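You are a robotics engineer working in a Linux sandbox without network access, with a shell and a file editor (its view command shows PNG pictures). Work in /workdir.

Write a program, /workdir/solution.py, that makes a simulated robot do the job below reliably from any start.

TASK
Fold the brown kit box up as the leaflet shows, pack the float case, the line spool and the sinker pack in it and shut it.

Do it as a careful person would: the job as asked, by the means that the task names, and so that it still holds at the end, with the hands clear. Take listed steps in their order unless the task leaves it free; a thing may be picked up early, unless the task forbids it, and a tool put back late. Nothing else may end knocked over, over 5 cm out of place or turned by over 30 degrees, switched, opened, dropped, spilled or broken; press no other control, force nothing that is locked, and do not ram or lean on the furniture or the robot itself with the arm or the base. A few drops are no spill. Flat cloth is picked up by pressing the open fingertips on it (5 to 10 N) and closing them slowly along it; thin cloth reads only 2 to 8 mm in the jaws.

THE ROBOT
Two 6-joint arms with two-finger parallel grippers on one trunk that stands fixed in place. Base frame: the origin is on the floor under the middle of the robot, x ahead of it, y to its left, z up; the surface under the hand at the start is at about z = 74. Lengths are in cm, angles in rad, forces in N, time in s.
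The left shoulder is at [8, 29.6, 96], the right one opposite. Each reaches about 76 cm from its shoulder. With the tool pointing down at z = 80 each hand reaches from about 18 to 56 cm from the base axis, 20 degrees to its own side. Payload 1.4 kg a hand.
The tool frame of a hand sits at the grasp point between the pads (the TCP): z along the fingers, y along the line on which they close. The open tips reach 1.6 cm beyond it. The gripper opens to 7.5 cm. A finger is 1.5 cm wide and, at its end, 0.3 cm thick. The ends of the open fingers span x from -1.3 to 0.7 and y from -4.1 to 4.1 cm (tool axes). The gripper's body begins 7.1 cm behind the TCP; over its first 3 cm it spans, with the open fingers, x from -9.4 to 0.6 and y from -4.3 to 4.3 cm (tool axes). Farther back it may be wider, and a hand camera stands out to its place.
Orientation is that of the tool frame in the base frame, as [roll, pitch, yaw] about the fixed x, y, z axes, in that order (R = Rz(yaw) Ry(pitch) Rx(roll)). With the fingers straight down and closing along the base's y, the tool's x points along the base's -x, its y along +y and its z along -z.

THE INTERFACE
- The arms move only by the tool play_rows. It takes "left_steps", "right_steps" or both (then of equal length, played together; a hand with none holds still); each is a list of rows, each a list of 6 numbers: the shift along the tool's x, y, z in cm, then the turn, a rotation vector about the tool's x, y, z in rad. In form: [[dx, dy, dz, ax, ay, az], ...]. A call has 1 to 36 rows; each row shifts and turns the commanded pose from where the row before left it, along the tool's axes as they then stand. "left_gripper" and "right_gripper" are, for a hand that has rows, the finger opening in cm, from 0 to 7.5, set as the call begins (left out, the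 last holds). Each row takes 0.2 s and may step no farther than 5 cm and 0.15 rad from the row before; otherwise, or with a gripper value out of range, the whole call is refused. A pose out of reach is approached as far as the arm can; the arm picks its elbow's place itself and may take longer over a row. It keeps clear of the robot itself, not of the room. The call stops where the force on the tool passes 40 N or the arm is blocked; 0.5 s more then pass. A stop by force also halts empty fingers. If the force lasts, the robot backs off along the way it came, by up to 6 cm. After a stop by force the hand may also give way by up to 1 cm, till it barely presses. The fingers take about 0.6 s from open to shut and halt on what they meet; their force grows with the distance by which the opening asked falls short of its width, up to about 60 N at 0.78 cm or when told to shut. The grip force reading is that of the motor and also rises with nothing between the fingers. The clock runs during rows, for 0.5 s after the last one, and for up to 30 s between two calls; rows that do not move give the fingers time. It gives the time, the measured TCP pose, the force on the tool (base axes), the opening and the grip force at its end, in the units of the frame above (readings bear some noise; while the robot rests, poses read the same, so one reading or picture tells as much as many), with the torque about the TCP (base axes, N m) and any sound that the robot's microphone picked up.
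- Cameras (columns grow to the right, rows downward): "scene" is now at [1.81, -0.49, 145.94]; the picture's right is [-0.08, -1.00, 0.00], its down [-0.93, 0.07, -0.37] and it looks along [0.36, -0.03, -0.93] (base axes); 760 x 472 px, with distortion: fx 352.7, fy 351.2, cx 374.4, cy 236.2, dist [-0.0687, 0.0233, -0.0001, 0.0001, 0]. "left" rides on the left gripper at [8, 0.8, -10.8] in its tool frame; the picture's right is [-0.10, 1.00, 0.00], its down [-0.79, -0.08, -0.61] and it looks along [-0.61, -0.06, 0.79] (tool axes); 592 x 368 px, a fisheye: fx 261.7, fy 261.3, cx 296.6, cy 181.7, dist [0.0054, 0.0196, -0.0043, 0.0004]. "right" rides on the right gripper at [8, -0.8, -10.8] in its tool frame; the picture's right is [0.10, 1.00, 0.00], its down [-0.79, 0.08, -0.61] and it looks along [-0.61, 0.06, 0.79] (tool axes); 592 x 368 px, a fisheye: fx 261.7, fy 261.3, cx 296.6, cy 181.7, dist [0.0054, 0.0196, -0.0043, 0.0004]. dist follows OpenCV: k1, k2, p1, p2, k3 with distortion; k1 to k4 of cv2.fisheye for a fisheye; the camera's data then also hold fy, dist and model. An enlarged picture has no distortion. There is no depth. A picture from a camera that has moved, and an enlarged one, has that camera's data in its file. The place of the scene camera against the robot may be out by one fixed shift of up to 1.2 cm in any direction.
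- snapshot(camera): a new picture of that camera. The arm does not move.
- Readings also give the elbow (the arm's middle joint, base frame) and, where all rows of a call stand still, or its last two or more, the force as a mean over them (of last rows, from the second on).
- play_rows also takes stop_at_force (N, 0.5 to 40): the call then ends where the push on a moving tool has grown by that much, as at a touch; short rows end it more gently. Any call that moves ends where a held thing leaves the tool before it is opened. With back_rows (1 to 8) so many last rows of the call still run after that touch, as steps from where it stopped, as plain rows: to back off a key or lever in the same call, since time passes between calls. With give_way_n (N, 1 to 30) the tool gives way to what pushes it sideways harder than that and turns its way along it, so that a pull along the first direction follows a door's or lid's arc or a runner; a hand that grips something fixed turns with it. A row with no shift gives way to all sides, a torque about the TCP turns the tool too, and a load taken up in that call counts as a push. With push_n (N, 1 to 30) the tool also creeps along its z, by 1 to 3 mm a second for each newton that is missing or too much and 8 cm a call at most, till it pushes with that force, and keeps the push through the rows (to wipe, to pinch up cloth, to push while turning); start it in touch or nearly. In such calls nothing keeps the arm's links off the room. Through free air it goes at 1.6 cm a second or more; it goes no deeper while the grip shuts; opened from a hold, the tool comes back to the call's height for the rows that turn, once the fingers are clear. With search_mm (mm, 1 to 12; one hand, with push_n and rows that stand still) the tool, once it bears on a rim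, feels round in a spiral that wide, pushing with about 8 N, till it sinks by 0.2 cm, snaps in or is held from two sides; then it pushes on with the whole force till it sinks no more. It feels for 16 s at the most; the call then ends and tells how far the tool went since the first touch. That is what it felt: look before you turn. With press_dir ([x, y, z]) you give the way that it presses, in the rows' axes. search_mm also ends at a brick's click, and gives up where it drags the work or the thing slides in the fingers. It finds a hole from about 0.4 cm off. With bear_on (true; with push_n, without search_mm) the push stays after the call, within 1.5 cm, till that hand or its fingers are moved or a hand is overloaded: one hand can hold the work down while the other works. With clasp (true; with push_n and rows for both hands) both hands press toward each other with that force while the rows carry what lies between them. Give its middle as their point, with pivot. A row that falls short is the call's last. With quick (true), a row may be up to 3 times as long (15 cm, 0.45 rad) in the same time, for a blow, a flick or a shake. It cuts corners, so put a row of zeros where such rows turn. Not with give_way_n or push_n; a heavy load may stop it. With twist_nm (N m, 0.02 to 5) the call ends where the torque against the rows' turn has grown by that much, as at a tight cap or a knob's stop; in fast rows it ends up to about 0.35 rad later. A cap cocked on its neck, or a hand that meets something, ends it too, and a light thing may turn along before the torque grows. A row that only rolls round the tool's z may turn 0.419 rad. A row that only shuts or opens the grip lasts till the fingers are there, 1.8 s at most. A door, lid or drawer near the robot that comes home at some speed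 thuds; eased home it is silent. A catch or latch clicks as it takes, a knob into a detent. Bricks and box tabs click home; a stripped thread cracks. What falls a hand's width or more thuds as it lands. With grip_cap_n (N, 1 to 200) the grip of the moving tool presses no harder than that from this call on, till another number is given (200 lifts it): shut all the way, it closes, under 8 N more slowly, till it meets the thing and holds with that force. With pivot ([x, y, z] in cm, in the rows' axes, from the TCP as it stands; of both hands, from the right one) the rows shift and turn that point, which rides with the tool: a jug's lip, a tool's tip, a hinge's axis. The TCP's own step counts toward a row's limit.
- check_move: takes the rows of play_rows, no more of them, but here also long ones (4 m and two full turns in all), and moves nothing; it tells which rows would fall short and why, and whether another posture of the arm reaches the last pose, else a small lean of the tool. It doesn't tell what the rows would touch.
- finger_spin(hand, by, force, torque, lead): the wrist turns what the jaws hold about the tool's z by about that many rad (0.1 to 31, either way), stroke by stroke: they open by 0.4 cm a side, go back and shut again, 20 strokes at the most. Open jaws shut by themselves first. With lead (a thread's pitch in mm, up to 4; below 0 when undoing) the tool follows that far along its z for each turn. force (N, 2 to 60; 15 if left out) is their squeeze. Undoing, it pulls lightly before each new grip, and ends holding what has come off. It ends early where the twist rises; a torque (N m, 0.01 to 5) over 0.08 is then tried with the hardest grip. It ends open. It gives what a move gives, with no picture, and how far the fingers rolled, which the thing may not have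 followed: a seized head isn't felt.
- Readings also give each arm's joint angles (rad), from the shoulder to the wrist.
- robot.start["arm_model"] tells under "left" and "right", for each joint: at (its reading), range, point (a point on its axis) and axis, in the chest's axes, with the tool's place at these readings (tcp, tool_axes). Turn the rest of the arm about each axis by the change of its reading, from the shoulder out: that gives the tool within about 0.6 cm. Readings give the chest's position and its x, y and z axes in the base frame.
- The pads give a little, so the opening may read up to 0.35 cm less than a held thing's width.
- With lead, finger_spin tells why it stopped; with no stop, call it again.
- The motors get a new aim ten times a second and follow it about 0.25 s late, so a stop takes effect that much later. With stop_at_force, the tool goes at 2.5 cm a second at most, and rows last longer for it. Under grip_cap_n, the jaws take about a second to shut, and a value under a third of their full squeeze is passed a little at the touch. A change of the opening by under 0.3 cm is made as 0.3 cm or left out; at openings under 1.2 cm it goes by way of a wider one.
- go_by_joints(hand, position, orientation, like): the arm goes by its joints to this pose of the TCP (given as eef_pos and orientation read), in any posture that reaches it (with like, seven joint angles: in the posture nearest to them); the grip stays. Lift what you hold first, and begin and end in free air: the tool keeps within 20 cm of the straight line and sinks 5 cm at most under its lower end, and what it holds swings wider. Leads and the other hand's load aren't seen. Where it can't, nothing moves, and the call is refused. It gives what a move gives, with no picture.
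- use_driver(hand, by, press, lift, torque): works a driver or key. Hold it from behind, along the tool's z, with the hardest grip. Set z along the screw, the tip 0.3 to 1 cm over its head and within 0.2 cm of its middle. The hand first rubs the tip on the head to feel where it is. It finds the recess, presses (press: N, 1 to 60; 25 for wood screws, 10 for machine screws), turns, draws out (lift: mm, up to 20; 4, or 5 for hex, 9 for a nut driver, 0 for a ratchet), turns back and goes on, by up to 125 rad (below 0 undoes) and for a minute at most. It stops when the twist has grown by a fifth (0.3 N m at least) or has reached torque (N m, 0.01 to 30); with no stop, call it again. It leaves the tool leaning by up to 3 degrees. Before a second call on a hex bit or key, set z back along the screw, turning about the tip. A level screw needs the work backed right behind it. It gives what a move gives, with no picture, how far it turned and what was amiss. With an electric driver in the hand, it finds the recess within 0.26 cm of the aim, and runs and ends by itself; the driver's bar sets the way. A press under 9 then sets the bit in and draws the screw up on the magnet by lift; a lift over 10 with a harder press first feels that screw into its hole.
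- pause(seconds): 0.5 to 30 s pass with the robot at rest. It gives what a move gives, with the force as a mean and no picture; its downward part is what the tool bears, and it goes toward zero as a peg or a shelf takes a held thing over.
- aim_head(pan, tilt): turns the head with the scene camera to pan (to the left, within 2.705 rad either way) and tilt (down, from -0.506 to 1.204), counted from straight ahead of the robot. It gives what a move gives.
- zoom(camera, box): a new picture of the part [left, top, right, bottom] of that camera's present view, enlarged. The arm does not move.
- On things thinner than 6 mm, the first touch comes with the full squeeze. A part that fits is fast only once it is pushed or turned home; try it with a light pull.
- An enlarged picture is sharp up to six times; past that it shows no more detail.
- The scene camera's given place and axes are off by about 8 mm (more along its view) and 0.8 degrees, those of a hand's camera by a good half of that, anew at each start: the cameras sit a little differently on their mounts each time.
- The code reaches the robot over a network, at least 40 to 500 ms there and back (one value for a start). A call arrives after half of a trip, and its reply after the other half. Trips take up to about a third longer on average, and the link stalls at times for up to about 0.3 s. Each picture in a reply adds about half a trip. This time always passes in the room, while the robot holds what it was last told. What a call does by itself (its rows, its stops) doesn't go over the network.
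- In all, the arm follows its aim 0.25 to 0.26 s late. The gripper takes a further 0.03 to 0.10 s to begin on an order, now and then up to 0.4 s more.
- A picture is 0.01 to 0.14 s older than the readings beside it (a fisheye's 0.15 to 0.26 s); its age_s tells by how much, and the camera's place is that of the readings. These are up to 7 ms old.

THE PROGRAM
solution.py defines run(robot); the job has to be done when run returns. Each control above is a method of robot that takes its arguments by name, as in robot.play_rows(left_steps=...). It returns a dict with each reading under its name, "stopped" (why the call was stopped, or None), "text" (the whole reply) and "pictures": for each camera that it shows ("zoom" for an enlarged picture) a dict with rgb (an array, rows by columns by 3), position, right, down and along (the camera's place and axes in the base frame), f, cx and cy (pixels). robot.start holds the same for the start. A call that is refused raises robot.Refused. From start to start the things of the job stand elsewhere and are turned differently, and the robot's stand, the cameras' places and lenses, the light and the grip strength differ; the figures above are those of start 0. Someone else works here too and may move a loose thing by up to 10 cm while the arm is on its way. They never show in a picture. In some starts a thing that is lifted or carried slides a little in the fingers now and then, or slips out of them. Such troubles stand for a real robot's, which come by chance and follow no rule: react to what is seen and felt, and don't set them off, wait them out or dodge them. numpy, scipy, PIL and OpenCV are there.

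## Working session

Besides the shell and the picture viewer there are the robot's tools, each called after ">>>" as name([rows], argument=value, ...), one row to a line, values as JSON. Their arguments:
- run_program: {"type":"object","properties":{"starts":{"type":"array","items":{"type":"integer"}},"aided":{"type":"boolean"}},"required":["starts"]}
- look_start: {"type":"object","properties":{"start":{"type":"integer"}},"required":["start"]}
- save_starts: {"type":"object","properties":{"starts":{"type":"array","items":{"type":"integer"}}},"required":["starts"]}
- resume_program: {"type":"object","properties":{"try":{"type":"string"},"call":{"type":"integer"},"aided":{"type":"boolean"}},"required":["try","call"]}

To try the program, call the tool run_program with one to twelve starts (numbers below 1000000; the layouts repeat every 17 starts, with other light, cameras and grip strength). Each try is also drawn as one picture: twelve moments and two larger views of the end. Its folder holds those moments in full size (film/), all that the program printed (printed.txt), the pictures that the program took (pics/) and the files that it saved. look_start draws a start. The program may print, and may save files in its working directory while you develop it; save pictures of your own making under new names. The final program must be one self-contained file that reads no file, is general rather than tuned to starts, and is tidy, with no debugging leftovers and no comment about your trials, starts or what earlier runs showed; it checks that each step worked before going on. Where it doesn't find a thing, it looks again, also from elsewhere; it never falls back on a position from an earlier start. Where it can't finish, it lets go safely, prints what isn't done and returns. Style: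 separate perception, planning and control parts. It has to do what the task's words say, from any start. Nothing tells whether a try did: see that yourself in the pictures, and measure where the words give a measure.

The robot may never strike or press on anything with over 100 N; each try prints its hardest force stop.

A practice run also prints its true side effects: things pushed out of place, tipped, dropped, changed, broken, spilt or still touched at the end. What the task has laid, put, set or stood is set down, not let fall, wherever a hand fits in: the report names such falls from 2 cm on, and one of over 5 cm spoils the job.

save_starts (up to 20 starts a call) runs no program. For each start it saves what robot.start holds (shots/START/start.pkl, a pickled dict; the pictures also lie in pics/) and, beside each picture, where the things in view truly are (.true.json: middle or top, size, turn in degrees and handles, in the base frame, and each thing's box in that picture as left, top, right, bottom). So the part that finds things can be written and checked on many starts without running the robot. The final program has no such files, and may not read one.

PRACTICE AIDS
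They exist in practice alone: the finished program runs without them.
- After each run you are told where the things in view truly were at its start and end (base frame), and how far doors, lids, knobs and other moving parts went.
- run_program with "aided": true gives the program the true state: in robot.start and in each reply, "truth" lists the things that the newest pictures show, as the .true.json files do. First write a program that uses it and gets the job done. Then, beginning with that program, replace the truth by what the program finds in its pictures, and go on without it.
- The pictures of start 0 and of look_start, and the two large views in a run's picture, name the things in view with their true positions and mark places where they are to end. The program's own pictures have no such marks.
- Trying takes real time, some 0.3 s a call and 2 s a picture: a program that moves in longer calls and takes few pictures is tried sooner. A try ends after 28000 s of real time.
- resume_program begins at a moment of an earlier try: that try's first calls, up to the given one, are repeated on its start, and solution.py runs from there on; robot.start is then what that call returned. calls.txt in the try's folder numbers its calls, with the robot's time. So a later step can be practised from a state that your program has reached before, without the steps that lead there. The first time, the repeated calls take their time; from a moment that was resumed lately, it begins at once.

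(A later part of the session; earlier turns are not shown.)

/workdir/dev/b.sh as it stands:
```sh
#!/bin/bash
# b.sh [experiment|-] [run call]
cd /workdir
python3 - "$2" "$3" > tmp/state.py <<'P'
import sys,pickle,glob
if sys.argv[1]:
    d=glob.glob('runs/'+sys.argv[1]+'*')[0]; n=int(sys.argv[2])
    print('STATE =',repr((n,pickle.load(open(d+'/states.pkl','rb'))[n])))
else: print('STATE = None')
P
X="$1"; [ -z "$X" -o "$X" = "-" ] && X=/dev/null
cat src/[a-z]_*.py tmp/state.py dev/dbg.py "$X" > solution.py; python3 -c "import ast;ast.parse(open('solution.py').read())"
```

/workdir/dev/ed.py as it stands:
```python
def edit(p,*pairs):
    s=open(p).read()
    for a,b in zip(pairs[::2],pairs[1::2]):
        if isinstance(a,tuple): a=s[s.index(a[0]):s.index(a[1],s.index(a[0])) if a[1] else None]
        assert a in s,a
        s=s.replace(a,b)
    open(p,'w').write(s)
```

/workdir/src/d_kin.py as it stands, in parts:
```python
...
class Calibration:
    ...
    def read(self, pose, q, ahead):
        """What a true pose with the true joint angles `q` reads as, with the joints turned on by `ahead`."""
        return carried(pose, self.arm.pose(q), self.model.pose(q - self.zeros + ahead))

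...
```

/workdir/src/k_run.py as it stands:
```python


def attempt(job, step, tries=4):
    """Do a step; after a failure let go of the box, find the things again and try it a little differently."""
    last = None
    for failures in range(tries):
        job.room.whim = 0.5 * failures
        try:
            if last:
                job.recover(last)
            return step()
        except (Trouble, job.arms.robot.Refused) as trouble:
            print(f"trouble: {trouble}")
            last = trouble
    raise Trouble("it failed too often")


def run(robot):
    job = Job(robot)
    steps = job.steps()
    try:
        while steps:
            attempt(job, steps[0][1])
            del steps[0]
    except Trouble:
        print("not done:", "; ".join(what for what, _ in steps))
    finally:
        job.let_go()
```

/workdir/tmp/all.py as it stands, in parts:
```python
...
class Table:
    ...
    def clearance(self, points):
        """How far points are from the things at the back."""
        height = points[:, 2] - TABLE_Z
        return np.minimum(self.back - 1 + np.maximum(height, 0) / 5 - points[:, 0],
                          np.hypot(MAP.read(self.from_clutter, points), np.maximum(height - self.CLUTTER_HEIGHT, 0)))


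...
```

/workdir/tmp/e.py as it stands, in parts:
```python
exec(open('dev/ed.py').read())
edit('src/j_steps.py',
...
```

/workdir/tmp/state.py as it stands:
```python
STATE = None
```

```bash
cd /workdir && python3 - <<'P'
exec(open('dev/ed.py').read())
s=open('src/a_geom.py').read()
head='''"""Folds the kit box from its flat blank, packs the float case, the line spool and the sinker pack, and shuts the lid.

Perception fits a hinged model of the box, and colour patterns of the items, to the pictures of all three cameras.
Planning chooses grips, places and routes by the arms' reach and clearance.
Control folds one crease after the other, checks each step, and tries a step again where it has failed."""

'''
if not s.startswith('"""'): open('src/a_geom.py','w').write(head+s)
edit('src/k_run.py','except (Trouble, job.arms.robot.Refused) as trouble:','except (Trouble, job.arms.robot.Refused, np.linalg.LinAlgError) as trouble:')
P
cat dev/dbg.py | head -90; grep -n "#" src/d_kin.py | head -20; sed -n '455,852p' src/e_plan.py | grep -n '"""\|#' | cut -c1-170
```

```text
# ---- development only
import builtins, pickle, zlib, sys, time
np.set_printoptions(precision=2, suppress=True, linewidth=200)
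_log=open('log.txt','w')
def print(*a,**k):
    builtins.print(*a,file=_log,**k); _log.flush()
def fmt(v,n=1): return '['+' '.join(f'{x:.{n}f}' for x in v)+']'
TRUE={'right side':'side+','left side':'side-','right front ear':'front ear+','left front ear':'front ear-','right back ear':'back ear+','left back ear':'back ear-',
 'front wall':'front','wall top':'top','inner wall':'inner','back wall':'back','lid':'lid','lid flap':'flap','right lid wing':'wing+','left lid wing':'wing-'}
ABBR={'side+':'s+','side-':'s-','front ear+':'fe+','front ear-':'fe-','back ear+':'be+','back ear-':'be-','front':'F','top':'T','inner':'I','back':'B','lid':'L','flap':'fl','wing+':'w+','wing-':'w-'}
class Truth:
    def __init__(s): s.box=Box.on_table(0,0,0); s.tilt=0; s.items={}; s.shown={}
    def take(s,r):
        for t in r.get('truth',[]):
            n=t['name'].replace('brown kit box ','')
            if n in TRUE: s.box.angles[TRUE[n]]=t['now']
            elif n=='brown kit box': s.box=Box.on_table(*t['centre'][:2],t['yaw'],s.box.angles); s.tilt=t['tilt']; s.z=t['centre'][2]
            else: s.items[n]=t
        P=[];Q=[]; flat=Box((0,0,0),np.eye(3),s.box.angles)
        for t in r.get('truth',[]):
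            n=t['name'].replace('brown kit box ','')
            if n in TRUE and PANELS[TRUE[n]][0] in ('base','side+','side-'):
                P.append(flat.on_panel(TRUE[n],*PANELS[TRUE[n]][1])); Q.append(t['pivot'])
            elif n=='brown kit box': P.append(vec(0,0,.15)); Q.append(t['centre'])
        if len(P)>3:
            P=np.array(P);Q=np.array(Q,float); R=Rotation.align_vectors(Q-Q.mean(0),P-P.mean(0))[0].as_matrix()
            o=Q.mean(0)-R@P.mean(0)
            s.box=Box(o,R,s.box.angles) if s.tilt>0.7 or o[2]>74.15 else Box.on_table(*o[:2],Box(o,R).yaw,s.box.angles)
        else: s.box=Box(s.box.origin,s.box.R,s.box.angles)
        seen={TRUE.get(t['name'].replace('brown kit box ','')):t for t in r.get('truth',[])}
        piv={k:seen[k]['pivot'] for k in ('lid','flap','wing+','wing-') if k in seen}
        hid=[k for k in ('back','lid') if k not in seen]
        if piv and hid:
            def f(x):
                b=s.box.folded(dict(zip(hid,x)))
                return np.r_[np.concatenate([(s.box.R.T@(b.on_panel(k,*PANELS[k][1])-p))[1:] for k,p in piv.items() if k in('lid','flap')]+[[]]),(x-x0)/300]
            x0=np.array([s.box.angles[k] for k in hid]); s.box=s.box.folded(dict(zip(hid,least_squares(f,x0).x)))
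    def text(s,full=False):
        o=' '.join(f'{ABBR[k]}={v:.0f}' for k,v in s.box.angles.items() if (full and abs(v)>0.5) or abs(v-s.shown.get(k,0))>0.9)
        s.shown.update({k:v for k,v in s.box.angles.items() if abs(v-s.shown.get(k,0))>0.9})
        b=f' B{fmt(s.box.origin[:2])}{s.box.yaw%360:.0f}'+(f'/{s.tilt:.0f}' if s.tilt else '')
        if b!=s.shown.get('b') or full: o+=b
        s.shown['b']=b; return o
truth=Truth()
class Spy:
    """wraps the robot: logs each call"""
    def __init__(s,robot):
        s.r=robot; s.start=dict(robot.start); s.Refused=robot.Refused; s.n=0; s.clock=0; truth.take(s.start); s.aided='truth' in s.start
        if STATE: s.start.update(STATE_START); s.n=STATE[0]
    def __getattr__(s,name):
        def call(**k):
            r=getattr(s.r,name)(**k); s.n+=1; truth.take(r); s.clock=r.get('clock',s.clock)
            for p in r.get('pictures',{}).values(): p['n']=s.n; p['name']='zoom' if name=='zoom' else k.get('camera')
            if name=='play_rows':
                o=f"  #{s.n} {r['clock']:.0f}s"
                for h in HANDS:
                    if h+'_steps' in k:
                        A=JOB.arms; A.reply=r; p,R=A.pose(h); b=truth.box if s.aided else JOB.box
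                        o+=f" {h[0]}{len(k[h+'_steps'])}{fmt(b.local(p+1.6*R[:,2]))} F{fmt(-b.R.T@r[h+'_ft_force'],0)} w{r[h+'_gripper_width']:.1f}/{r[h+'_finger_force']:.0f}"
                ex=[l[:90] for l in r['text'].split('\n') if 'out of reach' not in l and not l.startswith(('stopped','left_','right_','chest','head','clock','left joints','right joints','stops so','truth'))]
                print(o,truth.text() if s.aided else '',*ex)
            bad=[l for l in r['text'].split('\n') if 'out of reach' in l or l.startswith('stopped')]
            if bad: print('!!',s.n,*[l[:110] for l in bad],*[fmt(r[h+'_ft_force'],0) for h in HANDS])
            return r
        return call
def bs(b): return f'({b.origin[0]:.1f},{b.origin[1]:.1f},{b.yaw%360:.0f})'
def angles(b): return ' '.join(f'{ABBR[k]}={v:.0f}' for k,v in b.angles.items() if abs(v)>2)
def plain(o):
    if isinstance(o,Box): return ('Box',o.origin,o.R,dict(o.angles))
    if isinstance(o,(Grip,Item,Press,Pick)): return (type(o).__name__,dict(o.__dict__))
    if isinstance(o,View): return ('View',{k:v for k,v in o.lens.items() if k!='rgb'},o.eye,o.axes,o.cast)
    if isinstance(o,dict): return {k:plain(v) for k,v in o.items()}
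    if isinstance(o,(list,tuple)): return type(o)(plain(v) for v in o)
    return o
def unplain(o):
    if isinstance(o,dict): return {k:unplain(v) for k,v in o.items()}
    if isinstance(o,tuple) and o and isinstance(o[0],str):
        if o[0]=='Box': return Box(*o[1:])
        g=object.__new__(globals()[o[0]]); g.__dict__.update(o[1]); return g
    return o
SAVED={}; LOOKS=[]
def save_state(J,step):
    A=J.arms
    SAVED[A.robot.n]=zlib.compress(pickle.dumps(plain(dict(aim=A.aim,sent=A.sent,heading=A.heading,box=None if J.box is NO_BOX else J.box,grips=J.grips,angles=truth.box.angles,
        cal={h:A.calibration[h].errors for h in HANDS},items=J.room.items,top=np.packbits(J.room.table.inside>0),press=J.press,packed=J.packed,loads=J.room.loads,
        casts=J.eyes.casts,scene=J.eyes.scene_error,step=step,clicks=A.clicks,reply={k:v for k,v in A.reply.items() if k not in ('pictures','truth','arm_model')},
        start={k:v for k,v in A.robot.start.items() if k not in ('pictures','truth')}))))
    pickle.dump(SAVED,open('states.pkl','wb'))
def restore(J,S):
2:# ======================================================================================
3:# Planning: kinematics
4:# ======================================================================================
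10:    STIFFNESS = vec(80, 80, 80, 10, 10, 10) * 100     # N cm / rad
10:# ======================================================================================
11:# Planning: the steps
12:# ======================================================================================
15:    """(cost, box) pairs of free places on the table round the place `near`."""
24:    """The place at which both hands reach the box best."""
42:    """The grip on the flap; where there is a choice, one with which the side walls can then be folded."""
70:    """The cost of a hand's pinning the box down through the other hand's moments, and how it does so."""
80:    """The cost, how one hand pins the blank's base down, and how the other lifts its lid."""
96:    """The first of a series of pushes that take the flat blank to where its lid can be lifted, and the place it leads to.
98:    None means that the blank is best left where it lies."""
111:            cost = spent + 0.4 + max(0, 31 - after.point(*Push.MIDDLE)[0]) / 8     # from near the robot, no hand pushes it back
133:    """The cost; where the handle hand shows a side wall to the other hand, and how the two then fold it.
135:    That is the box's place, the grip, how steeply it is taken, and the box's roll at the begin and end."""
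174:    """(cost, (grip, steep)) pairs.  Jaws whose slanted side faces the crease lean away from it, clear of the wall.
176:    A wing is pinched near its corner, to leave room for the finger between it and the lid."""
195:    """Where the handle hand holds the box, and how the other hand rolls an ear or a wing in."""
212:    """The cost, how one hand pins the box down, and the (grip, steep) with which the other rolls each back ear in."""
226:    """The cost, the grip on a side wall by which one hand pins the box down, and how the other raises and rolls the front."""
273:    """Where the handle hand leaves the box; once its front ears are in, that is a place for the back ears and the front wall."""
286:    """Where the handle hand holds the box, and how the other hand takes the flap and leads it through some postures."""
323:    """The cost, how a hand picks an item, and how it is turned at its goal, which `lay(box, turned)` gives."""
345:    """The (u, v) of an item's place in the box, given name -> (u, v, turn) of the items that are in it."""
357:    """name -> (x, y) of a free spot, for the items that leave the box no room to be folded in."""
376:    """Where the handle hand leaves the box to be packed and shut."""
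385:    """Tool poses, as unlike one another as can be, from which a hand's camera sees the flat blank."""
```

```bash
cd /workdir && dev/b.sh && wc -l solution.py
```

```text
2698 solution.py
```

>>> run_program(starts=[100,101,102,103,104,105,106,107,108,109,110,111], aided=true)

```text
start 100: the program ran to its end; ended at 735 s after 396 calls; force stops 0; side effects: none; picture: runs/081_start100/film.png
truly, at the start (base frame, cm): brown kit box middle [45.2, -8.1, 74.1], turned -11.0 degrees; float case middle [40.7, 35.2, 74.9], turned -9.0 degrees; brown kit box inside top [45.3, -8.0, 74.3], turned -11.0 degrees; line spool middle [57.0, 37.2, 74.8], turned -108.0 degrees; sinker pack middle [45.0, -32.9, 74.9], turned -81.0 degrees; brown kit box left side middle [34.2, -6.0, 74.1], turned to -0.0 degrees (shut 90.0, open 0.0); brown kit box left front ear middle [32.2, -16.6, 74.1], turned to -0.0 degrees (shut 90.0, open 0.0); brown kit box left back ear middle [36.3, 4.5, 74.1], turned to 0.0 degrees (shut 90.0, open 0.0); brown kit box front wall middle [43.2, -18.7, 74.1], turned to -0.0 degrees (shut 90.0, open 0.0); brown kit box wall top middle [42.6, -21.5, 74.1], turned to -0.0 degrees (shut 90.0, open 0.0); brown kit box inner wall middle [42.1, -24.3, 74.1], turned to -0.0 degrees (shut 90.0, open 0.0); brown kit box back wall middle [47.3, 2.4, 74.1], turned to -0.0 degrees (shut 90.0, open 0.0); brown kit box left lid wing middle [39.3, 14.7, 74.1], turned to 0.0 degrees (shut 90.0, open 0.0); brown kit box right side middle [56.2, -10.3, 74.1], turned to -0.0 degrees (shut 90.0, open 0.0); brown kit box right front ear middle [54.2, -20.8, 74.1], turned to -0.0 degrees (shut 90.0, open 0.0); brown kit box lid middle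 [49.2, 12.4, 74.1], turned to 0.0 degrees (shut 90.0, open 0.0)
truly, at the end (base frame, cm): brown kit box wall top middle [39.0, -10.6, 79.3], turned to 80.6 degrees (shut 90.0, open 0.0); brown kit box front wall middle [39.0, -11.0, 76.7], turned to 89.5 degrees (shut 90.0, open 0.0); brown kit box inner wall middle [39.0, -10.3, 76.8], turned to 98.5 degrees (shut 90.0, open 0.0); brown kit box lid flap middle [39.0, -9.8, 76.8], turned to 86.2 degrees (shut 90.0, open 0.0); yellow core pin middle [46.0, -70.9, 75.5], turned -90.0 degrees
truly, parts that move: brown kit box left side turns from 90 (shut) to 0 (open) degrees: -0 at the start, -0 to 138.6 on the way, 91.4 at the end; brown kit box left front ear turns from 90 (shut) to 0 (open) degrees: -0 at the start, -5.8 to 143.5 on the way, 89.6 at the end; brown kit box left back ear turns from 90 (shut) to 0 (open) degrees: 0 at the start, -5.9 to 156 on the way, 89.8 at the end; brown kit box front wall turns from 90 (shut) to 0 (open) degrees: -0 at the start, -0.6 to 90.5 on the way, 89.5 at the end; brown kit box wall top turns from 90 (shut) to 0 (open) degrees: -0 at the start, -0 to 98.3 on the way, 80.6 at the end; brown kit box inner wall turns from 90 (shut) to 0 (open) degrees: -0 at the start, -0 to 108.1 on the way, 98.5 at the end; brown kit box back wall turns from 90 (shut) to 0 (open) degrees: -0 at the start, -2.3 to 90.6 on the way, 87.6 at the end; brown kit box left lid wing turns from 90 (shut) to 0 (open) degrees: 0 at the start, 0 to 158.6 on the way, 93.8 at the end

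start 101: the program ran to its end; ended at 887 s after 428 calls; force stops 0; side effects: none; picture: runs/081_start101/film.png
truly, at the start (base frame, cm): brown kit box middle [45.5, 18.1, 74.1], turned -150.0 degrees; float case middle [43.2, 42.5, 74.9], turned 2.0 degrees; brown kit box inside top [45.6, 17.9, 74.3], turned -150.0 degrees; line spool middle [58.7, 41.5, 74.8], turned -101.0 degrees; sinker pack middle [42.8, -27.9, 74.9], turned -82.0 degrees; brown kit box inner wall middle [37.4, 32.4, 74.1], turned to -0.0 degrees (shut 90.0, open 0.0); brown kit box wall top middle [38.8, 29.9, 74.1], turned to -0.0 degrees (shut 90.0, open 0.0); brown kit box front wall middle [40.2, 27.4, 74.1], turned to -0.0 degrees (shut 90.0, open 0.0); brown kit box right front ear middle [30.5, 21.9, 74.1], turned to -0.0 degrees (shut 90.0, open 0.0); brown kit box right side middle [35.8, 12.5, 74.1], turned to 0.0 degrees (shut 90.0, open 0.0); brown kit box right back ear middle [41.1, 3.3, 74.1], turned to 0.0 degrees (shut 90.0, open 0.0); brown kit box left front ear middle [49.9, 33.0, 74.1], turned to -0.0 degrees (shut 90.0, open 0.0); brown kit box right lid wing middle [47.2, -5.4, 74.1], turned to 0.0 degrees (shut 90.0, open 0.0); brown kit box left side middle [55.3, 23.6, 74.1], turned to 0.0 degrees (shut 90.0, open 0.0); brown kit box back wall middle [50.9, 8.8, 74.1], turned to -0.0 degrees (shut 90.0, open 0.0); brown kit box lid middle [55.9, -0.1, 74.1], turned to 0.0 degrees (shut 90.0, open 0.0)
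truly, at the end (base frame, cm): brown kit box middle [39.1, 3.4, 74.1], turned 180.0 degrees; yellow core pin middle [46.0, -65.9, 75.5], turned -90.0 degrees; brown kit box wall top middle [39.1, 11.3, 79.3], turned to 80.5 degrees (shut 90.0, open 0.0); brown kit box front wall middle [39.1, 11.6, 76.7], turned to 89.5 degrees (shut 90.0, open 0.0); brown kit box inner wall middle [39.1, 10.9, 76.8], turned to 98.6 degrees (shut 90.0, open 0.0); brown kit box lid flap middle [39.1, 10.4, 76.6], turned to 85.6 degrees (shut 90.0, open 0.0); blue core pin middle [46.0, -70.3, 75.5], turned -90.0 degrees
truly, parts that move: brown kit box inner wall turns from 90 (shut) to 0 (open) degrees: -0 at the start, -0 to 107.7 on the way, 98.6 at the end; brown kit box wall top turns from 90 (shut) to 0 (open) degrees: -0 at the start, -0 to 97.8 on the way, 80.5 at the end; brown kit box front wall turns from 90 (shut) to 0 (open) degrees: -0 at the start, -0.7 to 90.5 on the way, 89.5 at the end; brown kit box right front ear turns from 90 (shut) to 0 (open) degrees: -0 at the start, -6.7 to 143.9 on the way, 89.6 at the end; brown kit box right side turns from 90 (shut) to 0 (open) degrees: 0 at the start, 0 to 139.4 on the way, 91.3 at the end; brown kit box right back ear turns from 90 (shut) to 0 (open) degrees: 0 at the start, -6.9 to 155.2 on the way, 89.6 at the end; brown kit box left front ear turns from 90 (shut) to 0 (open) degrees: -0 at the start, -11.4 to 144 on the way, 89.6 at the end; brown kit box right lid wing turns from 90 (shut) to 0 (open) degrees: 0 at the start, 0 to 158 on the way, 93.7 at the end

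start 102: the program ran to its end; ended at 307 s after 171 calls; force stops 0; side effects: none; picture: runs/081_start102/film.png
truly, at the start (base frame, cm): brown kit box middle [31.6, 10.2, 74.1], turned -153.0 degrees; float case middle [36.0, 37.2, 74.9], turned -15.0 degrees; brown kit box inside top [31.7, 10.1, 74.3], turned -153.0 degrees; line spool middle [48.9, 38.9, 74.8], turned -88.0 degrees; sinker pack middle [33.6, -32.0, 74.9], turned -76.0 degrees; brown kit box right back ear middle [26.4, -4.3, 74.1], turned to 0.0 degrees (shut 90.0, open 0.0); brown kit box wall top middle [25.6, 22.4, 74.1], turned to -0.0 degrees (shut 90.0, open 0.0); brown kit box left front ear middle [36.9, 24.9, 74.1], turned to -0.0 degrees (shut 90.0, open 0.0); brown kit box inner wall middle [24.3, 24.9, 74.1], turned to -0.0 degrees (shut 90.0, open 0.0); brown kit box front wall middle [26.8, 19.8, 74.1], turned to -0.0 degrees (shut 90.0, open 0.0); brown kit box right side middle [21.6, 5.2, 74.1], turned to -0.0 degrees (shut 90.0, open 0.0); brown kit box back wall middle [36.4, 0.6, 74.1], turned to -0.0 degrees (shut 90.0, open 0.0); brown kit box right lid wing middle [32.1, -13.3, 74.1], turned to 0.0 degrees (shut 90.0, open 0.0); brown kit box left side middle [41.7, 15.2, 74.1], turned to 0.0 degrees (shut 90.0, open 0.0); brown kit box lid middle [41.0, -8.5, 74.1], turned to 0.0 degrees (shut 90.0, open 0.0); brown kit box right front ear middle [16.8, 14.8, 74.1], turned to -0.0 degrees (shut 90.0, open 0.0)
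truly, at the end (base frame, cm): brown kit box middle [33.2, 3.1, 74.2], turned 180.0 degrees; float case middle [36.0, 37.2, 74.9], turned -15.0 degrees; brown kit box inside top [33.2, 2.9, 74.4], turned 180.0 degrees; line spool middle [48.9, 38.9, 74.8], turned -88.0 degrees; sinker pack middle [33.6, -32.0, 74.9], turned -76.0 degrees; brown kit box lid flap middle [33.2, -27.1, 77.8], turned to 19.9 degrees (shut 90.0, open 0.0); brown kit box right lid wing middle [23.0, -18.0, 75.6], turned to 1.4 degrees (shut 90.0, open 0.0); brown kit box inner wall middle [33.3, 19.5, 74.2], turned to -0.1 degrees (shut 90.0, open 0.0); brown kit box lid middle [33.2, -17.7, 75.5], turned to 11.7 degrees (shut 90.0, open 0.0); brown kit box wall top middle [33.3, 16.7, 74.2], turned to -0.1 degrees (shut 90.0, open 0.0); brown kit box right front ear middle [27.1, 11.2, 77.1], turned to 84.4 degrees (shut 90.0, open 0.0); yellow core pin middle [36.0, -70.9, 75.5], turned -90.0 degrees; brown kit box left lid wing middle [43.3, -18.1, 75.5], turned to -0.0 degrees (shut 90.0, open 0.0); brown kit box front wall middle [33.3, 13.8, 74.2], turned to 0.9 degrees (shut 90.0, open 0.0); brown kit box left front ear middle [39.3, 11.2, 77.1], turned to 84.9 degrees (shut 90.0, open 0.0); brown kit box right back ear middle [24.1, -7.6, 76.8], turned to -1.1 degrees (shut 90.0, open 0.0)
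truly, parts that move: brown kit box right back ear turns from 90 (shut) to 0 (open) degrees: 0 at the start, -6.8 to 0 on the way, -1.1 at the end; brown kit box wall top turns from 90 (shut) to 0 (open) degrees: -0 at the start, -0.1 to -0 on the way, -0.1 at the end; brown kit box left front ear turns from 90 (shut) to 0 (open) degrees: -0 at the start, -8 to 143.9 on the way, 84.9 at the end; brown kit box inner wall turns from 90 (shut) to 0 (open) degrees: -0 at the start, -0.1 to -0 on the way, -0.1 at the end; brown kit box front wall turns from 90 (shut) to 0 (open) degrees: -0 at the start, -0.4 to 1 on the way, 0.9 at the end; brown kit box right side turns from 90 (shut) to 0 (open) degrees: -0 at the start, -0 to 139.3 on the way, 81.5 at the end; brown kit box back wall turns from 90 (shut) to 0 (open) degrees: -0 at the start, -2.2 to 4.1 on the way, -2.2 at the end; brown kit box right lid wing turns from 90 (shut) to 0 (open) degrees: 0 at the start, 0 to 1.4 on the way, 1.4 at the end

start 103: the program ran to its end; ended at 792 s after 396 calls; force stops 0; side effects: none; picture: runs/081_start103/film.png
truly, at the start (base frame, cm): brown kit box middle [51.3, 1.3, 74.1], turned 150.0 degrees; float case middle [47.9, 36.2, 74.9], turned -22.0 degrees; brown kit box inside top [51.3, 1.2, 74.3], turned 150.0 degrees; line spool middle [61.2, 34.4, 74.8], turned -76.0 degrees; sinker pack middle [52.6, -32.9, 74.9], turned -75.0 degrees; brown kit box right lid wing middle [31.9, -12.0, 74.1], turned to 0.0 degrees (shut 90.0, open 0.0); brown kit box right back ear middle [36.3, -2.3, 74.1], turned to 0.0 degrees (shut 90.0, open 0.0); brown kit box lid middle [40.9, -16.8, 74.1], turned to -0.0 degrees (shut 90.0, open 0.0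); brown kit box back wall middle [46.0, -8.0, 74.1], turned to -0.0 degrees (shut 90.0, open 0.0); brown kit box lid flap middle [36.0, -25.2, 74.1], turned to 0.0 degrees (shut 90.0, open 0.0); brown kit box right side middle [41.6, 6.9, 74.1], turned to 0.0 degrees (shut 90.0, open 0.0); brown kit box left lid wing middle [49.5, -22.2, 74.1], turned to 0.0 degrees (shut 90.0, open 0.0); brown kit box left back ear middle [55.7, -13.5, 74.1], turned to 0.0 degrees (shut 90.0, open 0.0); brown kit box left side middle [61.1, -4.3, 74.1], turned to -0.0 degrees (shut 90.0, open 0.0); brown kit box right front ear middle [47.0, 16.2, 74.1], turned to -0.0 degrees (shut 90.0, open 0.0); brown kit box front wall middle [56.7, 10.6, 74.1], turned to -0.0 degrees (shut 90.0, open 0.0)
truly, at the end (base frame, cm): brown kit box middle [39.0, 0.4, 74.1], turned 180.0 degrees; brown kit box wall top middle [39.0, 8.3, 79.3], turned to 80.7 degrees (shut 90.0, open 0.0); brown kit box front wall middle [39.0, 8.6, 76.7], turned to 89.5 degrees (shut 90.0, open 0.0); brown kit box inner wall middle [39.0, 7.9, 76.8], turned to 98.4 degrees (shut 90.0, open 0.0); brown kit box back wall middle [38.9, -7.9, 76.7], turned to 87.7 degrees (shut 90.0, open 0.0); brown kit box lid flap middle [39.0, 7.4, 76.7], turned to 85.8 degrees (shut 90.0, open 0.0)
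truly, parts that move: brown kit box right lid wing turns from 90 (shut) to 0 (open) degrees: 0 at the start, 0 to 157.2 on the way, 93.1 at the end; brown kit box right back ear turns from 90 (shut) to 0 (open) degrees: 0 at the start, -8 to 156 on the way, 89.8 at the end; brown kit box lid turns from 90 (shut) to 0 (open) degrees: -0 at the start, -0 to 94 on the way, 94 at the end; brown kit box back wall turns from 90 (shut) to 0 (open) degrees: -0 at the start, -3.1 to 90.6 on the way, 87.7 at the end; brown kit box lid flap turns from 90 (shut) to 0 (open) degrees: 0 at the start, -20.8 to 123.6 on the way, 85.8 at the end; brown kit box right side turns from 90 (shut) to 0 (open) degrees: 0 at the start, 0 to 139.9 on the way, 91.3 at the end; brown kit box left lid wing turns from 90 (shut) to 0 (open) degrees: 0 at the start, 0 to 155.6 on the way, 92.1 at the end; brown kit box left back ear turns from 90 (shut) to 0 (open) degrees: 0 at the start, -11.8 to 155.1 on the way, 89.8 at the end

start 104: the program ran to its end; ended at 818 s after 412 calls; force stops 0; side effects: none; picture: runs/081_start104/film.png
truly, at the start (base frame, cm): brown kit box middle [39.7, 14.8, 74.1], turned -165.0 degrees; float case middle [35.0, 45.5, 74.9], turned -11.0 degrees; brown kit box inside top [39.8, 14.7, 74.3], turned -165.0 degrees; line spool middle [54.0, 44.6, 74.8], turned -86.0 degrees; sinker pack middle [39.2, -22.9, 74.9], turned -73.0 degrees; brown kit box right back ear middle [31.6, 1.7, 74.1], turned to 0.0 degrees (shut 90.0, open 0.0); brown kit box right side middle [28.9, 12.0, 74.1], turned to 0.0 degrees (shut 90.0, open 0.0); brown kit box inner wall middle [35.6, 30.7, 74.1], turned to -0.0 degrees (shut 90.0, open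 0.0); brown kit box right lid wing middle [35.3, -8.3, 74.1], turned to 0.0 degrees (shut 90.0, open 0.0); brown kit box wall top middle [36.3, 28.0, 74.1], turned to -0.0 degrees (shut 90.0, open 0.0); brown kit box back wall middle [42.4, 4.4, 74.1], turned to -0.0 degrees (shut 90.0, open 0.0); brown kit box front wall middle [37.0, 25.2, 74.1], turned to -0.0 degrees (shut 90.0, open 0.0); brown kit box right front ear middle [26.2, 22.4, 74.1], turned to -0.0 degrees (shut 90.0, open 0.0); brown kit box lid middle [45.0, -5.4, 74.1], turned to 0.0 degrees (shut 90.0, open 0.0); brown kit box left front ear middle [47.9, 28.0, 74.1], turned to -0.0 degrees (shut 90.0, open 0.0); brown kit box left back ear middle [53.3, 7.3, 74.1], turned to 0.0 degrees (shut 90.0, open 0.0)
truly, at the end (base frame, cm): brown kit box middle [38.9, 3.2, 74.1], turned 179.0 degrees; yellow core pin middle [41.0, -60.9, 75.5], turned -90.0 degrees; blue core pin middle [41.0, -65.3, 75.5], turned -90.0 degrees; red core pin middle [41.0, -69.7, 75.4], turned -90.0 degrees; brown kit box wall top middle [39.0, 11.1, 79.3], turned to 80.1 degrees (shut 90.0, open 0.0); brown kit box front wall middle [39.0, 11.4, 76.7], turned to 89.5 degrees (shut 90.0, open 0.0); pin board middle [45.7, -65.3, 75.0], turned -90.0 degrees; brown kit box inner wall middle [39.0, 10.7, 76.9], turned to 98.9 degrees (shut 90.0, open 0.0); brown kit box lid flap middle [39.0, 10.3, 76.7], turned to 85.9 degrees (shut 90.0, open 0.0)
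truly, parts that move: brown kit box right back ear turns from 90 (shut) to 0 (open) degrees: 0 at the start, -7.2 to 155.6 on the way, 89.6 at the end; brown kit box right side turns from 90 (shut) to 0 (open) degrees: 0 at the start, 0 to 139.5 on the way, 91.1 at the end; brown kit box inner wall turns from 90 (shut) to 0 (open) degrees: -0 at the start, -0.1 to 108.3 on the way, 98.9 at the end; brown kit box right lid wing turns from 90 (shut) to 0 (open) degrees: 0 at the start, 0 to 158.2 on the way, 93.7 at the end; brown kit box wall top turns from 90 (shut) to 0 (open) degrees: -0 at the start, -0.1 to 97.2 on the way, 80.1 at the end; brown kit box back wall turns from 90 (shut) to 0 (open) degrees: -0 at the start, -2.5 to 90.6 on the way, 87.7 at the end; brown kit box front wall turns from 90 (shut) to 0 (open) degrees: -0 at the start, -1.1 to 90.5 on the way, 89.5 at the end; brown kit box right front ear turns from 90 (shut) to 0 (open) degrees: -0 at the start, -6.9 to 143.4 on the way, 89.6 at the end

start 105: the program ran to its end; ended at 343 s after 179 calls; force stops 0; side effects: kit box front is still touched; picture: runs/081_start105/film.png
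truly, at the start (base frame, cm): brown kit box middle [42.4, -0.3, 74.1], turned 169.0 degrees; float case middle [44.1, 27.2, 74.9], turned 6.0 degrees; brown kit box inside top [42.4, -0.5, 74.3], turned 169.0 degrees; line spool middle [57.7, 24.4, 74.8], turned -104.0 degrees; sinker pack middle [47.6, -41.4, 74.9], turned -96.0 degrees; brown kit box right front ear middle [33.6, 12.5, 74.1], turned to -0.0 degrees (shut 90.0, open 0.0); brown kit box right back ear middle [29.3, -8.5, 74.1], turned to 0.0 degrees (shut 90.0, open 0.0); brown kit box right lid wing middle [28.2, -19.1, 74.1], turned to 0.0 degrees (shut 90.0, open 0.0); brown kit box back wall middle [40.3, -10.8, 74.1], turned to -0.0 degrees (shut 90.0, open 0.0); brown kit box right side middle [31.4, 1.9, 74.1], turned to 0.0 degrees (shut 90.0, open 0.0); brown kit box lid middle [38.2, -20.8, 74.1], turned to 0.0 degrees (shut 90.0, open 0.0); brown kit box front wall middle [44.5, 10.2, 74.1], turned to -0.0 degrees (shut 90.0, open 0.0); brown kit box wall top middle [45.1, 13.1, 74.1], turned to -0.0 degrees (shut 90.0, open 0.0); brown kit box inner wall middle [45.7, 15.8, 74.1], turned to -0.0 degrees (shut 90.0, open 0.0); brown kit box lid flap middle [36.3, -30.3, 74.1], turned to 0.0 degrees (shut 90.0, open 0.0); brown kit box left back ear middle [51.2, -13.0, 74.1], turned to 0.0 degrees (shut 90.0, open 0.0)
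truly, at the end (base frame, cm): brown kit box middle [39.1, 0.3, 74.2], turned -165.0 degrees; float case middle [44.1, 27.2, 74.9], turned 6.0 degrees; brown kit box inside top [39.2, 0.1, 74.4], turned -165.0 degrees; line spool middle [57.7, 24.4, 74.8], turned -104.0 degrees; sinker pack middle [47.6, -41.4, 74.9], turned -96.0 degrees; brown kit box wall top middle [35.7, 13.5, 74.1], turned to 0.2 degrees (shut 90.0, open 0.0); brown kit box front wall middle [36.4, 10.7, 74.1], turned to 0.5 degrees (shut 90.0, open 0.0); brown kit box inner wall middle [35.0, 16.2, 74.2], turned to 0.0 degrees (shut 90.0, open 0.0); brown kit box right front ear middle [31.1, 6.6, 77.1], turned to 84.5 degrees (shut 90.0, open 0.0); brown kit box left front ear middle [42.9, 9.7, 77.0], turned to 84.8 degrees (shut 90.0, open 0.0); brown kit box right side middle [30.4, -1.9, 76.8], turned to 81.2 degrees (shut 90.0, open 0.0); brown kit box left side middle [47.7, 2.6, 76.8], turned to 84.1 degrees (shut 90.0, open 0.0); brown kit box back wall middle [41.8, -10.1, 74.2], turned to -2.0 degrees (shut 90.0, open 0.0); brown kit box right back ear middle [33.0, -12.3, 76.8], turned to -1.4 degrees (shut 90.0, open 0.0); brown kit box left back ear middle [50.5, -7.8, 76.8], turned to -1.0 degrees (shut 90.0, open 0.0); brown kit box right lid wing middle [34.6, -22.7, 75.7], turned to 1.4 degrees (shut 90.0, open 0.0)
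truly, parts that move: brown kit box right front ear turns from 90 (shut) to 0 (open) degrees: -0 at the start, -7 to 143.4 on the way, 84.5 at the end; brown kit box right back ear turns from 90 (shut) to 0 (open) degrees: 0 at the start, -7.2 to 0 on the way, -1.4 at the end; brown kit box right lid wing turns from 90 (shut) to 0 (open) degrees: 0 at the start, 0 to 9.2 on the way, 1.4 at the end; brown kit box back wall turns from 90 (shut) to 0 (open) degrees: -0 at the start, -2.3 to 4.4 on the way, -2 at the end; brown kit box right side turns from 90 (shut) to 0 (open) degrees: 0 at the start, 0 to 139.5 on the way, 81.2 at the end; brown kit box lid turns from 90 (shut) to 0 (open) degrees: 0 at the start, 0 to 49.1 on the way, 12.1 at the end; brown kit box front wall turns from 90 (shut) to 0 (open) degrees: -0 at the start, -1.1 to 1 on the way, 0.5 at the end; brown kit box wall top turns from 90 (shut) to 0 (open) degrees: -0 at the start, -0.1 to 0.2 on the way, 0.2 at the end

start 106: the program ran to its end; ended at 703 s after 411 calls; force stops 0; side effects: none; picture: runs/081_start106/film.png
truly, at the start (base frame, cm): brown kit box middle [51.6, 6.1, 74.1], turned -171.0 degrees; float case middle [54.2, 30.9, 74.9], turned -3.0 degrees; brown kit box inside top [51.6, 5.9, 74.3], turned -171.0 degrees; line spool middle [65.9, 33.4, 74.8], turned -83.0 degrees; sinker pack middle [55.4, -36.7, 74.9], turned -61.0 degrees; brown kit box right back ear middle [42.3, -6.3, 74.1], turned to 0.0 degrees (shut 90.0, open 0.0); brown kit box right lid wing middle [45.0, -16.6, 74.1], turned to 0.0 degrees (shut 90.0, open 0.0); brown kit box right side middle [40.5, 4.2, 74.1], turned to 0.0 degrees (shut 90.0, open 0.0); brown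 kit box back wall middle [53.3, -4.5, 74.1], turned to -0.0 degrees (shut 90.0, open 0.0); brown kit box lid middle [55.0, -14.6, 74.1], turned to 0.0 degrees (shut 90.0, open 0.0); brown kit box right front ear middle [38.8, 14.9, 74.1], turned to -0.0 degrees (shut 90.0, open 0.0); brown kit box lid flap middle [56.5, -24.2, 74.1], turned to 0.0 degrees (shut 90.0, open 0.0); brown kit box left lid wing middle [65.1, -13.3, 74.1], turned to 0.0 degrees (shut 90.0, open 0.0); brown kit box front wall middle [49.9, 16.6, 74.1], turned to -0.0 degrees (shut 90.0, open 0.0); brown kit box left back ear middle [64.4, -2.7, 74.1], turned to 0.0 degrees (shut 90.0, open 0.0); brown kit box wall top middle [49.4, 19.5, 74.1], turned to -0.0 degrees (shut 90.0, open 0.0)
truly, at the end (base frame, cm): brown kit box middle [43.2, -0.8, 74.1], turned 179.0 degrees; brown kit box right back ear middle [37.4, -8.5, 76.6], turned to 90.6 degrees (shut 90.0, open 0.0)
truly, parts that move: brown kit box right back ear turns from 90 (shut) to 0 (open) degrees: 0 at the start, -7 to 155.7 on the way, 90.6 at the end; brown kit box right lid wing turns from 90 (shut) to 0 (open) degrees: 0 at the start, 0 to 157.1 on the way, 93 at the end; brown kit box right side turns from 90 (shut) to 0 (open) degrees: 0 at the start, 0 to 139.4 on the way, 91.3 at the end; brown kit box back wall turns from 90 (shut) to 0 (open) degrees: -0 at the start, -2.3 to 90.6 on the way, 87.7 at the end; brown kit box lid turns from 90 (shut) to 0 (open) degrees: 0 at the start, 0 to 93.7 on the way, 93.7 at the end; brown kit box right front ear turns from 90 (shut) to 0 (open) degrees: -0 at the start, -6.7 to 143.7 on the way, 89.6 at the end; brown kit box lid flap turns from 90 (shut) to 0 (open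) degrees: 0 at the start, -20.6 to 123.6 on the way, 86.1 at the end; brown kit box left lid wing turns from 90 (shut) to 0 (open) degrees: 0 at the start, 0 to 157.6 on the way, 93.2 at the end

start 107: the program ran to its end; ended at 710 s after 418 calls; force stops 0; side effects: none; picture: runs/081_start107/film.png
truly, at the start (base frame, cm): brown kit box middle [45.3, -7.2, 74.1], turned 158.0 degrees; float case middle [43.6, 26.4, 74.9], turned 9.0 degrees; brown kit box inside top [45.3, -7.4, 74.3], turned 158.0 degrees; line spool middle [55.2, 28.2, 74.8], turned -95.0 degrees; sinker pack middle [43.3, -42.4, 74.9], turned -85.0 degrees; brown kit box right back ear middle [30.9, -12.8, 74.1], turned to 0.0 degrees (shut 90.0, open 0.0); brown kit box right front ear middle [39.1, 7.0, 74.1], turned to -0.0 degrees (shut 90.0, open 0.0); brown kit box right lid wing middle [27.8, -23.0, 74.1], turned to 0.0 degrees (shut 90.0, open 0.0); brown kit box back wall middle [41.2, -17.2, 74.1], turned to -0.0 degrees (shut 90.0, open 0.0); brown kit box right side middle [34.9, -3.0, 74.1], turned to 0.0 degrees (shut 90.0, open 0.0); brown kit box lid middle [37.4, -26.6, 74.1], turned to 0.0 degrees (shut 90.0, open 0.0); brown kit box front wall middle [49.4, 2.7, 74.1], turned to -0.0 degrees (shut 90.0, open 0.0); brown kit box wall top middle [50.5, 5.4, 74.1], turned to -0.0 degrees (shut 90.0, open 0.0); brown kit box inner wall middle [51.6, 8.0, 74.1], turned to -0.0 degrees (shut 90.0, open 0.0); brown kit box lid flap middle [33.6, -35.6, 74.1], turned to 0.0 degrees (shut 90.0, open 0.0); brown kit box left back ear middle [51.6, -21.4, 74.1], turned to 0.0 degrees (shut 90.0, open 0.0)
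truly, at the end (base frame, cm): brown kit box middle [38.7, 3.5, 74.1], turned 180.0 degrees; brown kit box wall top middle [38.7, 11.4, 79.3], turned to 80.4 degrees (shut 90.0, open 0.0); brown kit box front wall middle [38.7, 11.7, 76.7], turned to 89.5 degrees (shut 90.0, open 0.0); brown kit box inner wall middle [38.7, 11.0, 76.8], turned to 98.7 degrees (shut 90.0, open 0.0); brown kit box lid flap middle [38.7, 10.5, 76.8], turned to 86.1 degrees (shut 90.0, open 0.0)
truly, parts that move: brown kit box right back ear turns from 90 (shut) to 0 (open) degrees: 0 at the start, -7.1 to 155.6 on the way, 90 at the end; brown kit box right front ear turns from 90 (shut) to 0 (open) degrees: -0 at the start, -6.8 to 143.7 on the way, 89.6 at the end; brown kit box right lid wing turns from 90 (shut) to 0 (open) degrees: 0 at the start, 0 to 157.6 on the way, 93.2 at the end; brown kit box back wall turns from 90 (shut) to 0 (open) degrees: -0 at the start, -2.4 to 90.6 on the way, 87.6 at the end; brown kit box right side turns from 90 (shut) to 0 (open) degrees: 0 at the start, 0 to 139.5 on the way, 91.3 at the end; brown kit box lid turns from 90 (shut) to 0 (open) degrees: 0 at the start, 0 to 93.7 on the way, 93.7 at the end; brown kit box front wall turns from 90 (shut) to 0 (open) degrees: -0 at the start, -1.5 to 90.5 on the way, 89.5 at the end; brown kit box wall top turns from 90 (shut) to 0 (open) degrees: -0 at the start, -0.1 to 98.9 on the way, 80.4 at the end

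start 108: the program ran to its end; ended at 868 s after 489 calls; force stops 0; side effects: kit box on the floor; picture: runs/081_start108/film.png
truly, at the start (base frame, cm): brown kit box middle [49.7, 7.3, 74.1], turned 155.0 degrees; float case middle [46.3, 35.5, 74.9], turned 3.0 degrees; brown kit box inside top [49.7, 7.2, 74.3], turned 155.0 degrees; line spool middle [60.4, 37.1, 74.8], turned -72.0 degrees; sinker pack middle [48.4, -32.1, 74.9], turned -73.0 degrees; brown kit box right lid wing middle [31.6, -7.7, 74.1], turned to 0.0 degrees (shut 90.0, open 0.0); brown kit box right back ear middle [35.1, 2.3, 74.1], turned to 0.0 degrees (shut 90.0, open 0.0); brown kit box lid middle [41.0, -11.7, 74.1], turned to 0.0 degrees (shut 90.0, open 0.0); brown kit box back wall middle [45.2, -2.4, 74.1], turned to -0.0 degrees (shut 90.0, open 0.0); brown kit box right side middle [39.6, 12.0, 74.1], turned to 0.0 degrees (shut 90.0, open 0.0); brown kit box lid flap middle [36.9, -20.5, 74.1], turned to 0.0 degrees (shut 90.0, open 0.0); brown kit box right front ear middle [44.1, 21.8, 74.1], turned to -0.0 degrees (shut 90.0, open 0.0); brown kit box left lid wing middle [50.0, -16.2, 74.1], turned to 0.0 degrees (shut 90.0, open 0.0); brown kit box left back ear middle [55.4, -7.1, 74.1], turned to 0.0 degrees (shut 90.0, open 0.0); brown kit box front wall middle [54.3, 17.1, 74.1], turned to -0.0 degrees (shut 90.0, open 0.0); brown kit box wall top middle [55.5, 19.7, 74.1], turned to -0.0 degrees (shut 90.0, open 0.0)
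truly, at the end (base frame, cm): brown kit box middle [32.9, 29.6, 0.1], turned -66.0 degrees; float case middle [35.8, 33.0, 1.2], turned 134.0 degrees; brown kit box inside top [33.0, 29.6, 0.3], turned -66.0 degrees; line spool middle [36.1, 25.8, 1.1], turned -108.0 degrees; sinker pack middle [48.6, -32.3, 74.9], turned -72.0 degrees; yellow core pin middle [51.0, -70.9, 75.5], turned -90.0 degrees
truly, parts that move: brown kit box right lid wing turns from 90 (shut) to 0 (open) degrees: 0 at the start, 0 to 156.7 on the way, 93 at the end; brown kit box right back ear turns from 90 (shut) to 0 (open) degrees: 0 at the start, -7.4 to 155.5 on the way, 91.8 at the end; brown kit box lid turns from 90 (shut) to 0 (open) degrees: 0 at the start, 0 to 48.9 on the way, 18.8 at the end; brown kit box back wall turns from 90 (shut) to 0 (open) degrees: -0 at the start, -2.3 to 30.6 on the way, 30.3 at the end; brown kit box right side turns from 90 (shut) to 0 (open) degrees: 0 at the start, 0 to 139.6 on the way, 90.5 at the end; brown kit box lid flap turns from 90 (shut) to 0 (open) degrees: 0 at the start, -20.8 to 124.2 on the way, 72.1 at the end; brown kit box right front ear turns from 90 (shut) to 0 (open) degrees: -0 at the start, -7.2 to 143.5 on the way, 89.6 at the end; brown kit box left lid wing turns from 90 (shut) to 0 (open) degrees: 0 at the start, -0.1 to 156.3 on the way, 92.7 at the end

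start 109: the program ran to its end; ended at 716 s after 409 calls; force stops 0; side effects: none; picture: runs/081_start109/film.png
truly, at the start (base frame, cm): brown kit box middle [44.1, 4.5, 74.1], turned -166.0 degrees; float case middle [43.7, 31.5, 74.9], turned -9.0 degrees; brown kit box inside top [44.1, 4.3, 74.3], turned -166.0 degrees; line spool middle [58.1, 31.3, 74.8], turned -105.0 degrees; sinker pack middle [47.6, -36.5, 74.9], turned -89.0 degrees; brown kit box inner wall middle [40.0, 20.4, 74.1], turned to -0.0 degrees (shut 90.0, open 0.0); brown kit box wall top middle [40.7, 17.7, 74.1], turned to -0.0 degrees (shut 90.0, open 0.0); brown kit box right front ear middle [30.5, 12.1, 74.1], turned to -0.0 degrees (shut 90.0, open 0.0); brown kit box right back ear middle [35.9, -8.7, 74.1], turned to 0.0 degrees (shut 90.0, open 0.0); brown kit box right side middle [33.2, 1.7, 74.1], turned to -0.0 degrees (shut 90.0, open 0.0); brown kit box front wall middle [41.4, 14.9, 74.1], turned to -0.0 degrees (shut 90.0, open 0.0); brown kit box right lid wing middle [39.5, -18.6, 74.1], turned to 0.0 degrees (shut 90.0, open 0.0); brown kit box left front ear middle [52.2, 17.7, 74.1], turned to -0.0 degrees (shut 90.0, open 0.0); brown kit box back wall middle [46.7, -5.9, 74.1], turned to -0.0 degrees (shut 90.0, open 0.0); brown kit box lid middle [49.3, -15.8, 74.1], turned to 0.0 degrees (shut 90.0, open 0.0); brown kit box left side middle [54.9, 7.3, 74.1], turned to -0.0 degrees (shut 90.0, open 0.0)
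truly, at the end (base frame, cm): brown kit box middle [38.7, 3.2, 74.1], turned 179.0 degrees; brown kit box wall top middle [38.8, 11.0, 79.3], turned to 80.6 degrees (shut 90.0, open 0.0); brown kit box front wall middle [38.8, 11.3, 76.7], turned to 89.5 degrees (shut 90.0, open 0.0); brown kit box inner wall middle [38.8, 10.6, 76.8], turned to 98.5 degrees (shut 90.0, open 0.0); brown kit box lid flap middle [38.8, 10.2, 76.7], turned to 85.8 degrees (shut 90.0, open 0.0)
truly, parts that move: brown kit box inner wall turns from 90 (shut) to 0 (open) degrees: -0 at the start, -0 to 110.6 on the way, 98.5 at the end; brown kit box wall top turns from 90 (shut) to 0 (open) degrees: -0 at the start, -0.1 to 98.4 on the way, 80.6 at the end; brown kit box right front ear turns from 90 (shut) to 0 (open) degrees: -0 at the start, -6.3 to 143.8 on the way, 89.6 at the end; brown kit box right back ear turns from 90 (shut) to 0 (open) degrees: 0 at the start, -6.4 to 156 on the way, 89.7 at the end; brown kit box right side turns from 90 (shut) to 0 (open) degrees: -0 at the start, -0 to 138.8 on the way, 91.1 at the end; brown kit box front wall turns from 90 (shut) to 0 (open) degrees: -0 at the start, -0.5 to 90.5 on the way, 89.5 at the end; brown kit box right lid wing turns from 90 (shut) to 0 (open) degrees: 0 at the start, 0 to 157.4 on the way, 93.1 at the end; brown kit box left front ear turns from 90 (shut) to 0 (open) degrees: -0 at the start, -11.6 to 143.9 on the way, 89.6 at the end

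start 110: the program ran to its end; ended at 733 s after 411 calls; force stops 0; side effects: none; picture: runs/081_start110/film.png
truly, at the start (base frame, cm): brown kit box middle [51.2, 12.1, 74.1], turned -168.0 degrees; float case middle [49.0, 35.9, 74.9], turned 14.0 degrees; brown kit box inside top [51.2, 11.9, 74.3], turned -168.0 degrees; line spool middle [61.7, 38.5, 74.8], turned -75.0 degrees; sinker pack middle [51.8, -31.8, 74.9], turned -78.0 degrees; brown kit box right front ear middle [38.1, 20.4, 74.1], turned to -0.0 degrees (shut 90.0, open 0.0); brown kit box right back ear middle [42.4, -0.6, 74.1], turned to 0.0 degrees (shut 90.0, open 0.0); brown kit box right side middle [40.2, 9.9, 74.1], turned to 0.0 degrees (shut 90.0, open 0.0); brown kit box right lid wing middle [45.5, -10.7, 74.1], turned to 0.0 degrees (shut 90.0, open 0.0); brown kit box inner wall middle [47.9, 28.2, 74.1], turned to -0.0 degrees (shut 90.0, open 0.0); brown kit box wall top middle [48.5, 25.5, 74.1], turned to -0.0 degrees (shut 90.0, open 0.0); brown kit box front wall middle [49.0, 22.6, 74.1], turned to -0.0 degrees (shut 90.0, open 0.0); brown kit box back wall middle [53.3, 1.6, 74.1], turned to -0.0 degrees (shut 90.0, open 0.0); brown kit box lid middle [55.4, -8.4, 74.1], turned to 0.0 degrees (shut 90.0, open 0.0); brown kit box left front ear middle [60.0, 24.9, 74.1], turned to -0.0 degrees (shut 90.0, open 0.0); brown kit box lid flap middle [57.3, -17.9, 74.1], turned to 0.0 degrees (shut 90.0, open 0.0)
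truly, at the end (base frame, cm): brown kit box middle [39.0, 3.5, 74.1], turned 179.0 degrees; brown kit box wall top middle [39.1, 11.3, 79.3], turned to 79.8 degrees (shut 90.0, open 0.0); brown kit box front wall middle [39.1, 11.7, 76.7], turned to 89.5 degrees (shut 90.0, open 0.0); brown kit box inner wall middle [39.1, 11.0, 76.9], turned to 99.2 degrees (shut 90.0, open 0.0); brown kit box lid flap middle [39.0, 10.5, 76.7], turned to 85.8 degrees (shut 90.0, open 0.0); brown kit box right back ear middle [33.2, -4.3, 76.6], turned to 90.7 degrees (shut 90.0, open 0.0); yellow core pin middle [51.0, -70.9, 75.5], turned -90.0 degrees
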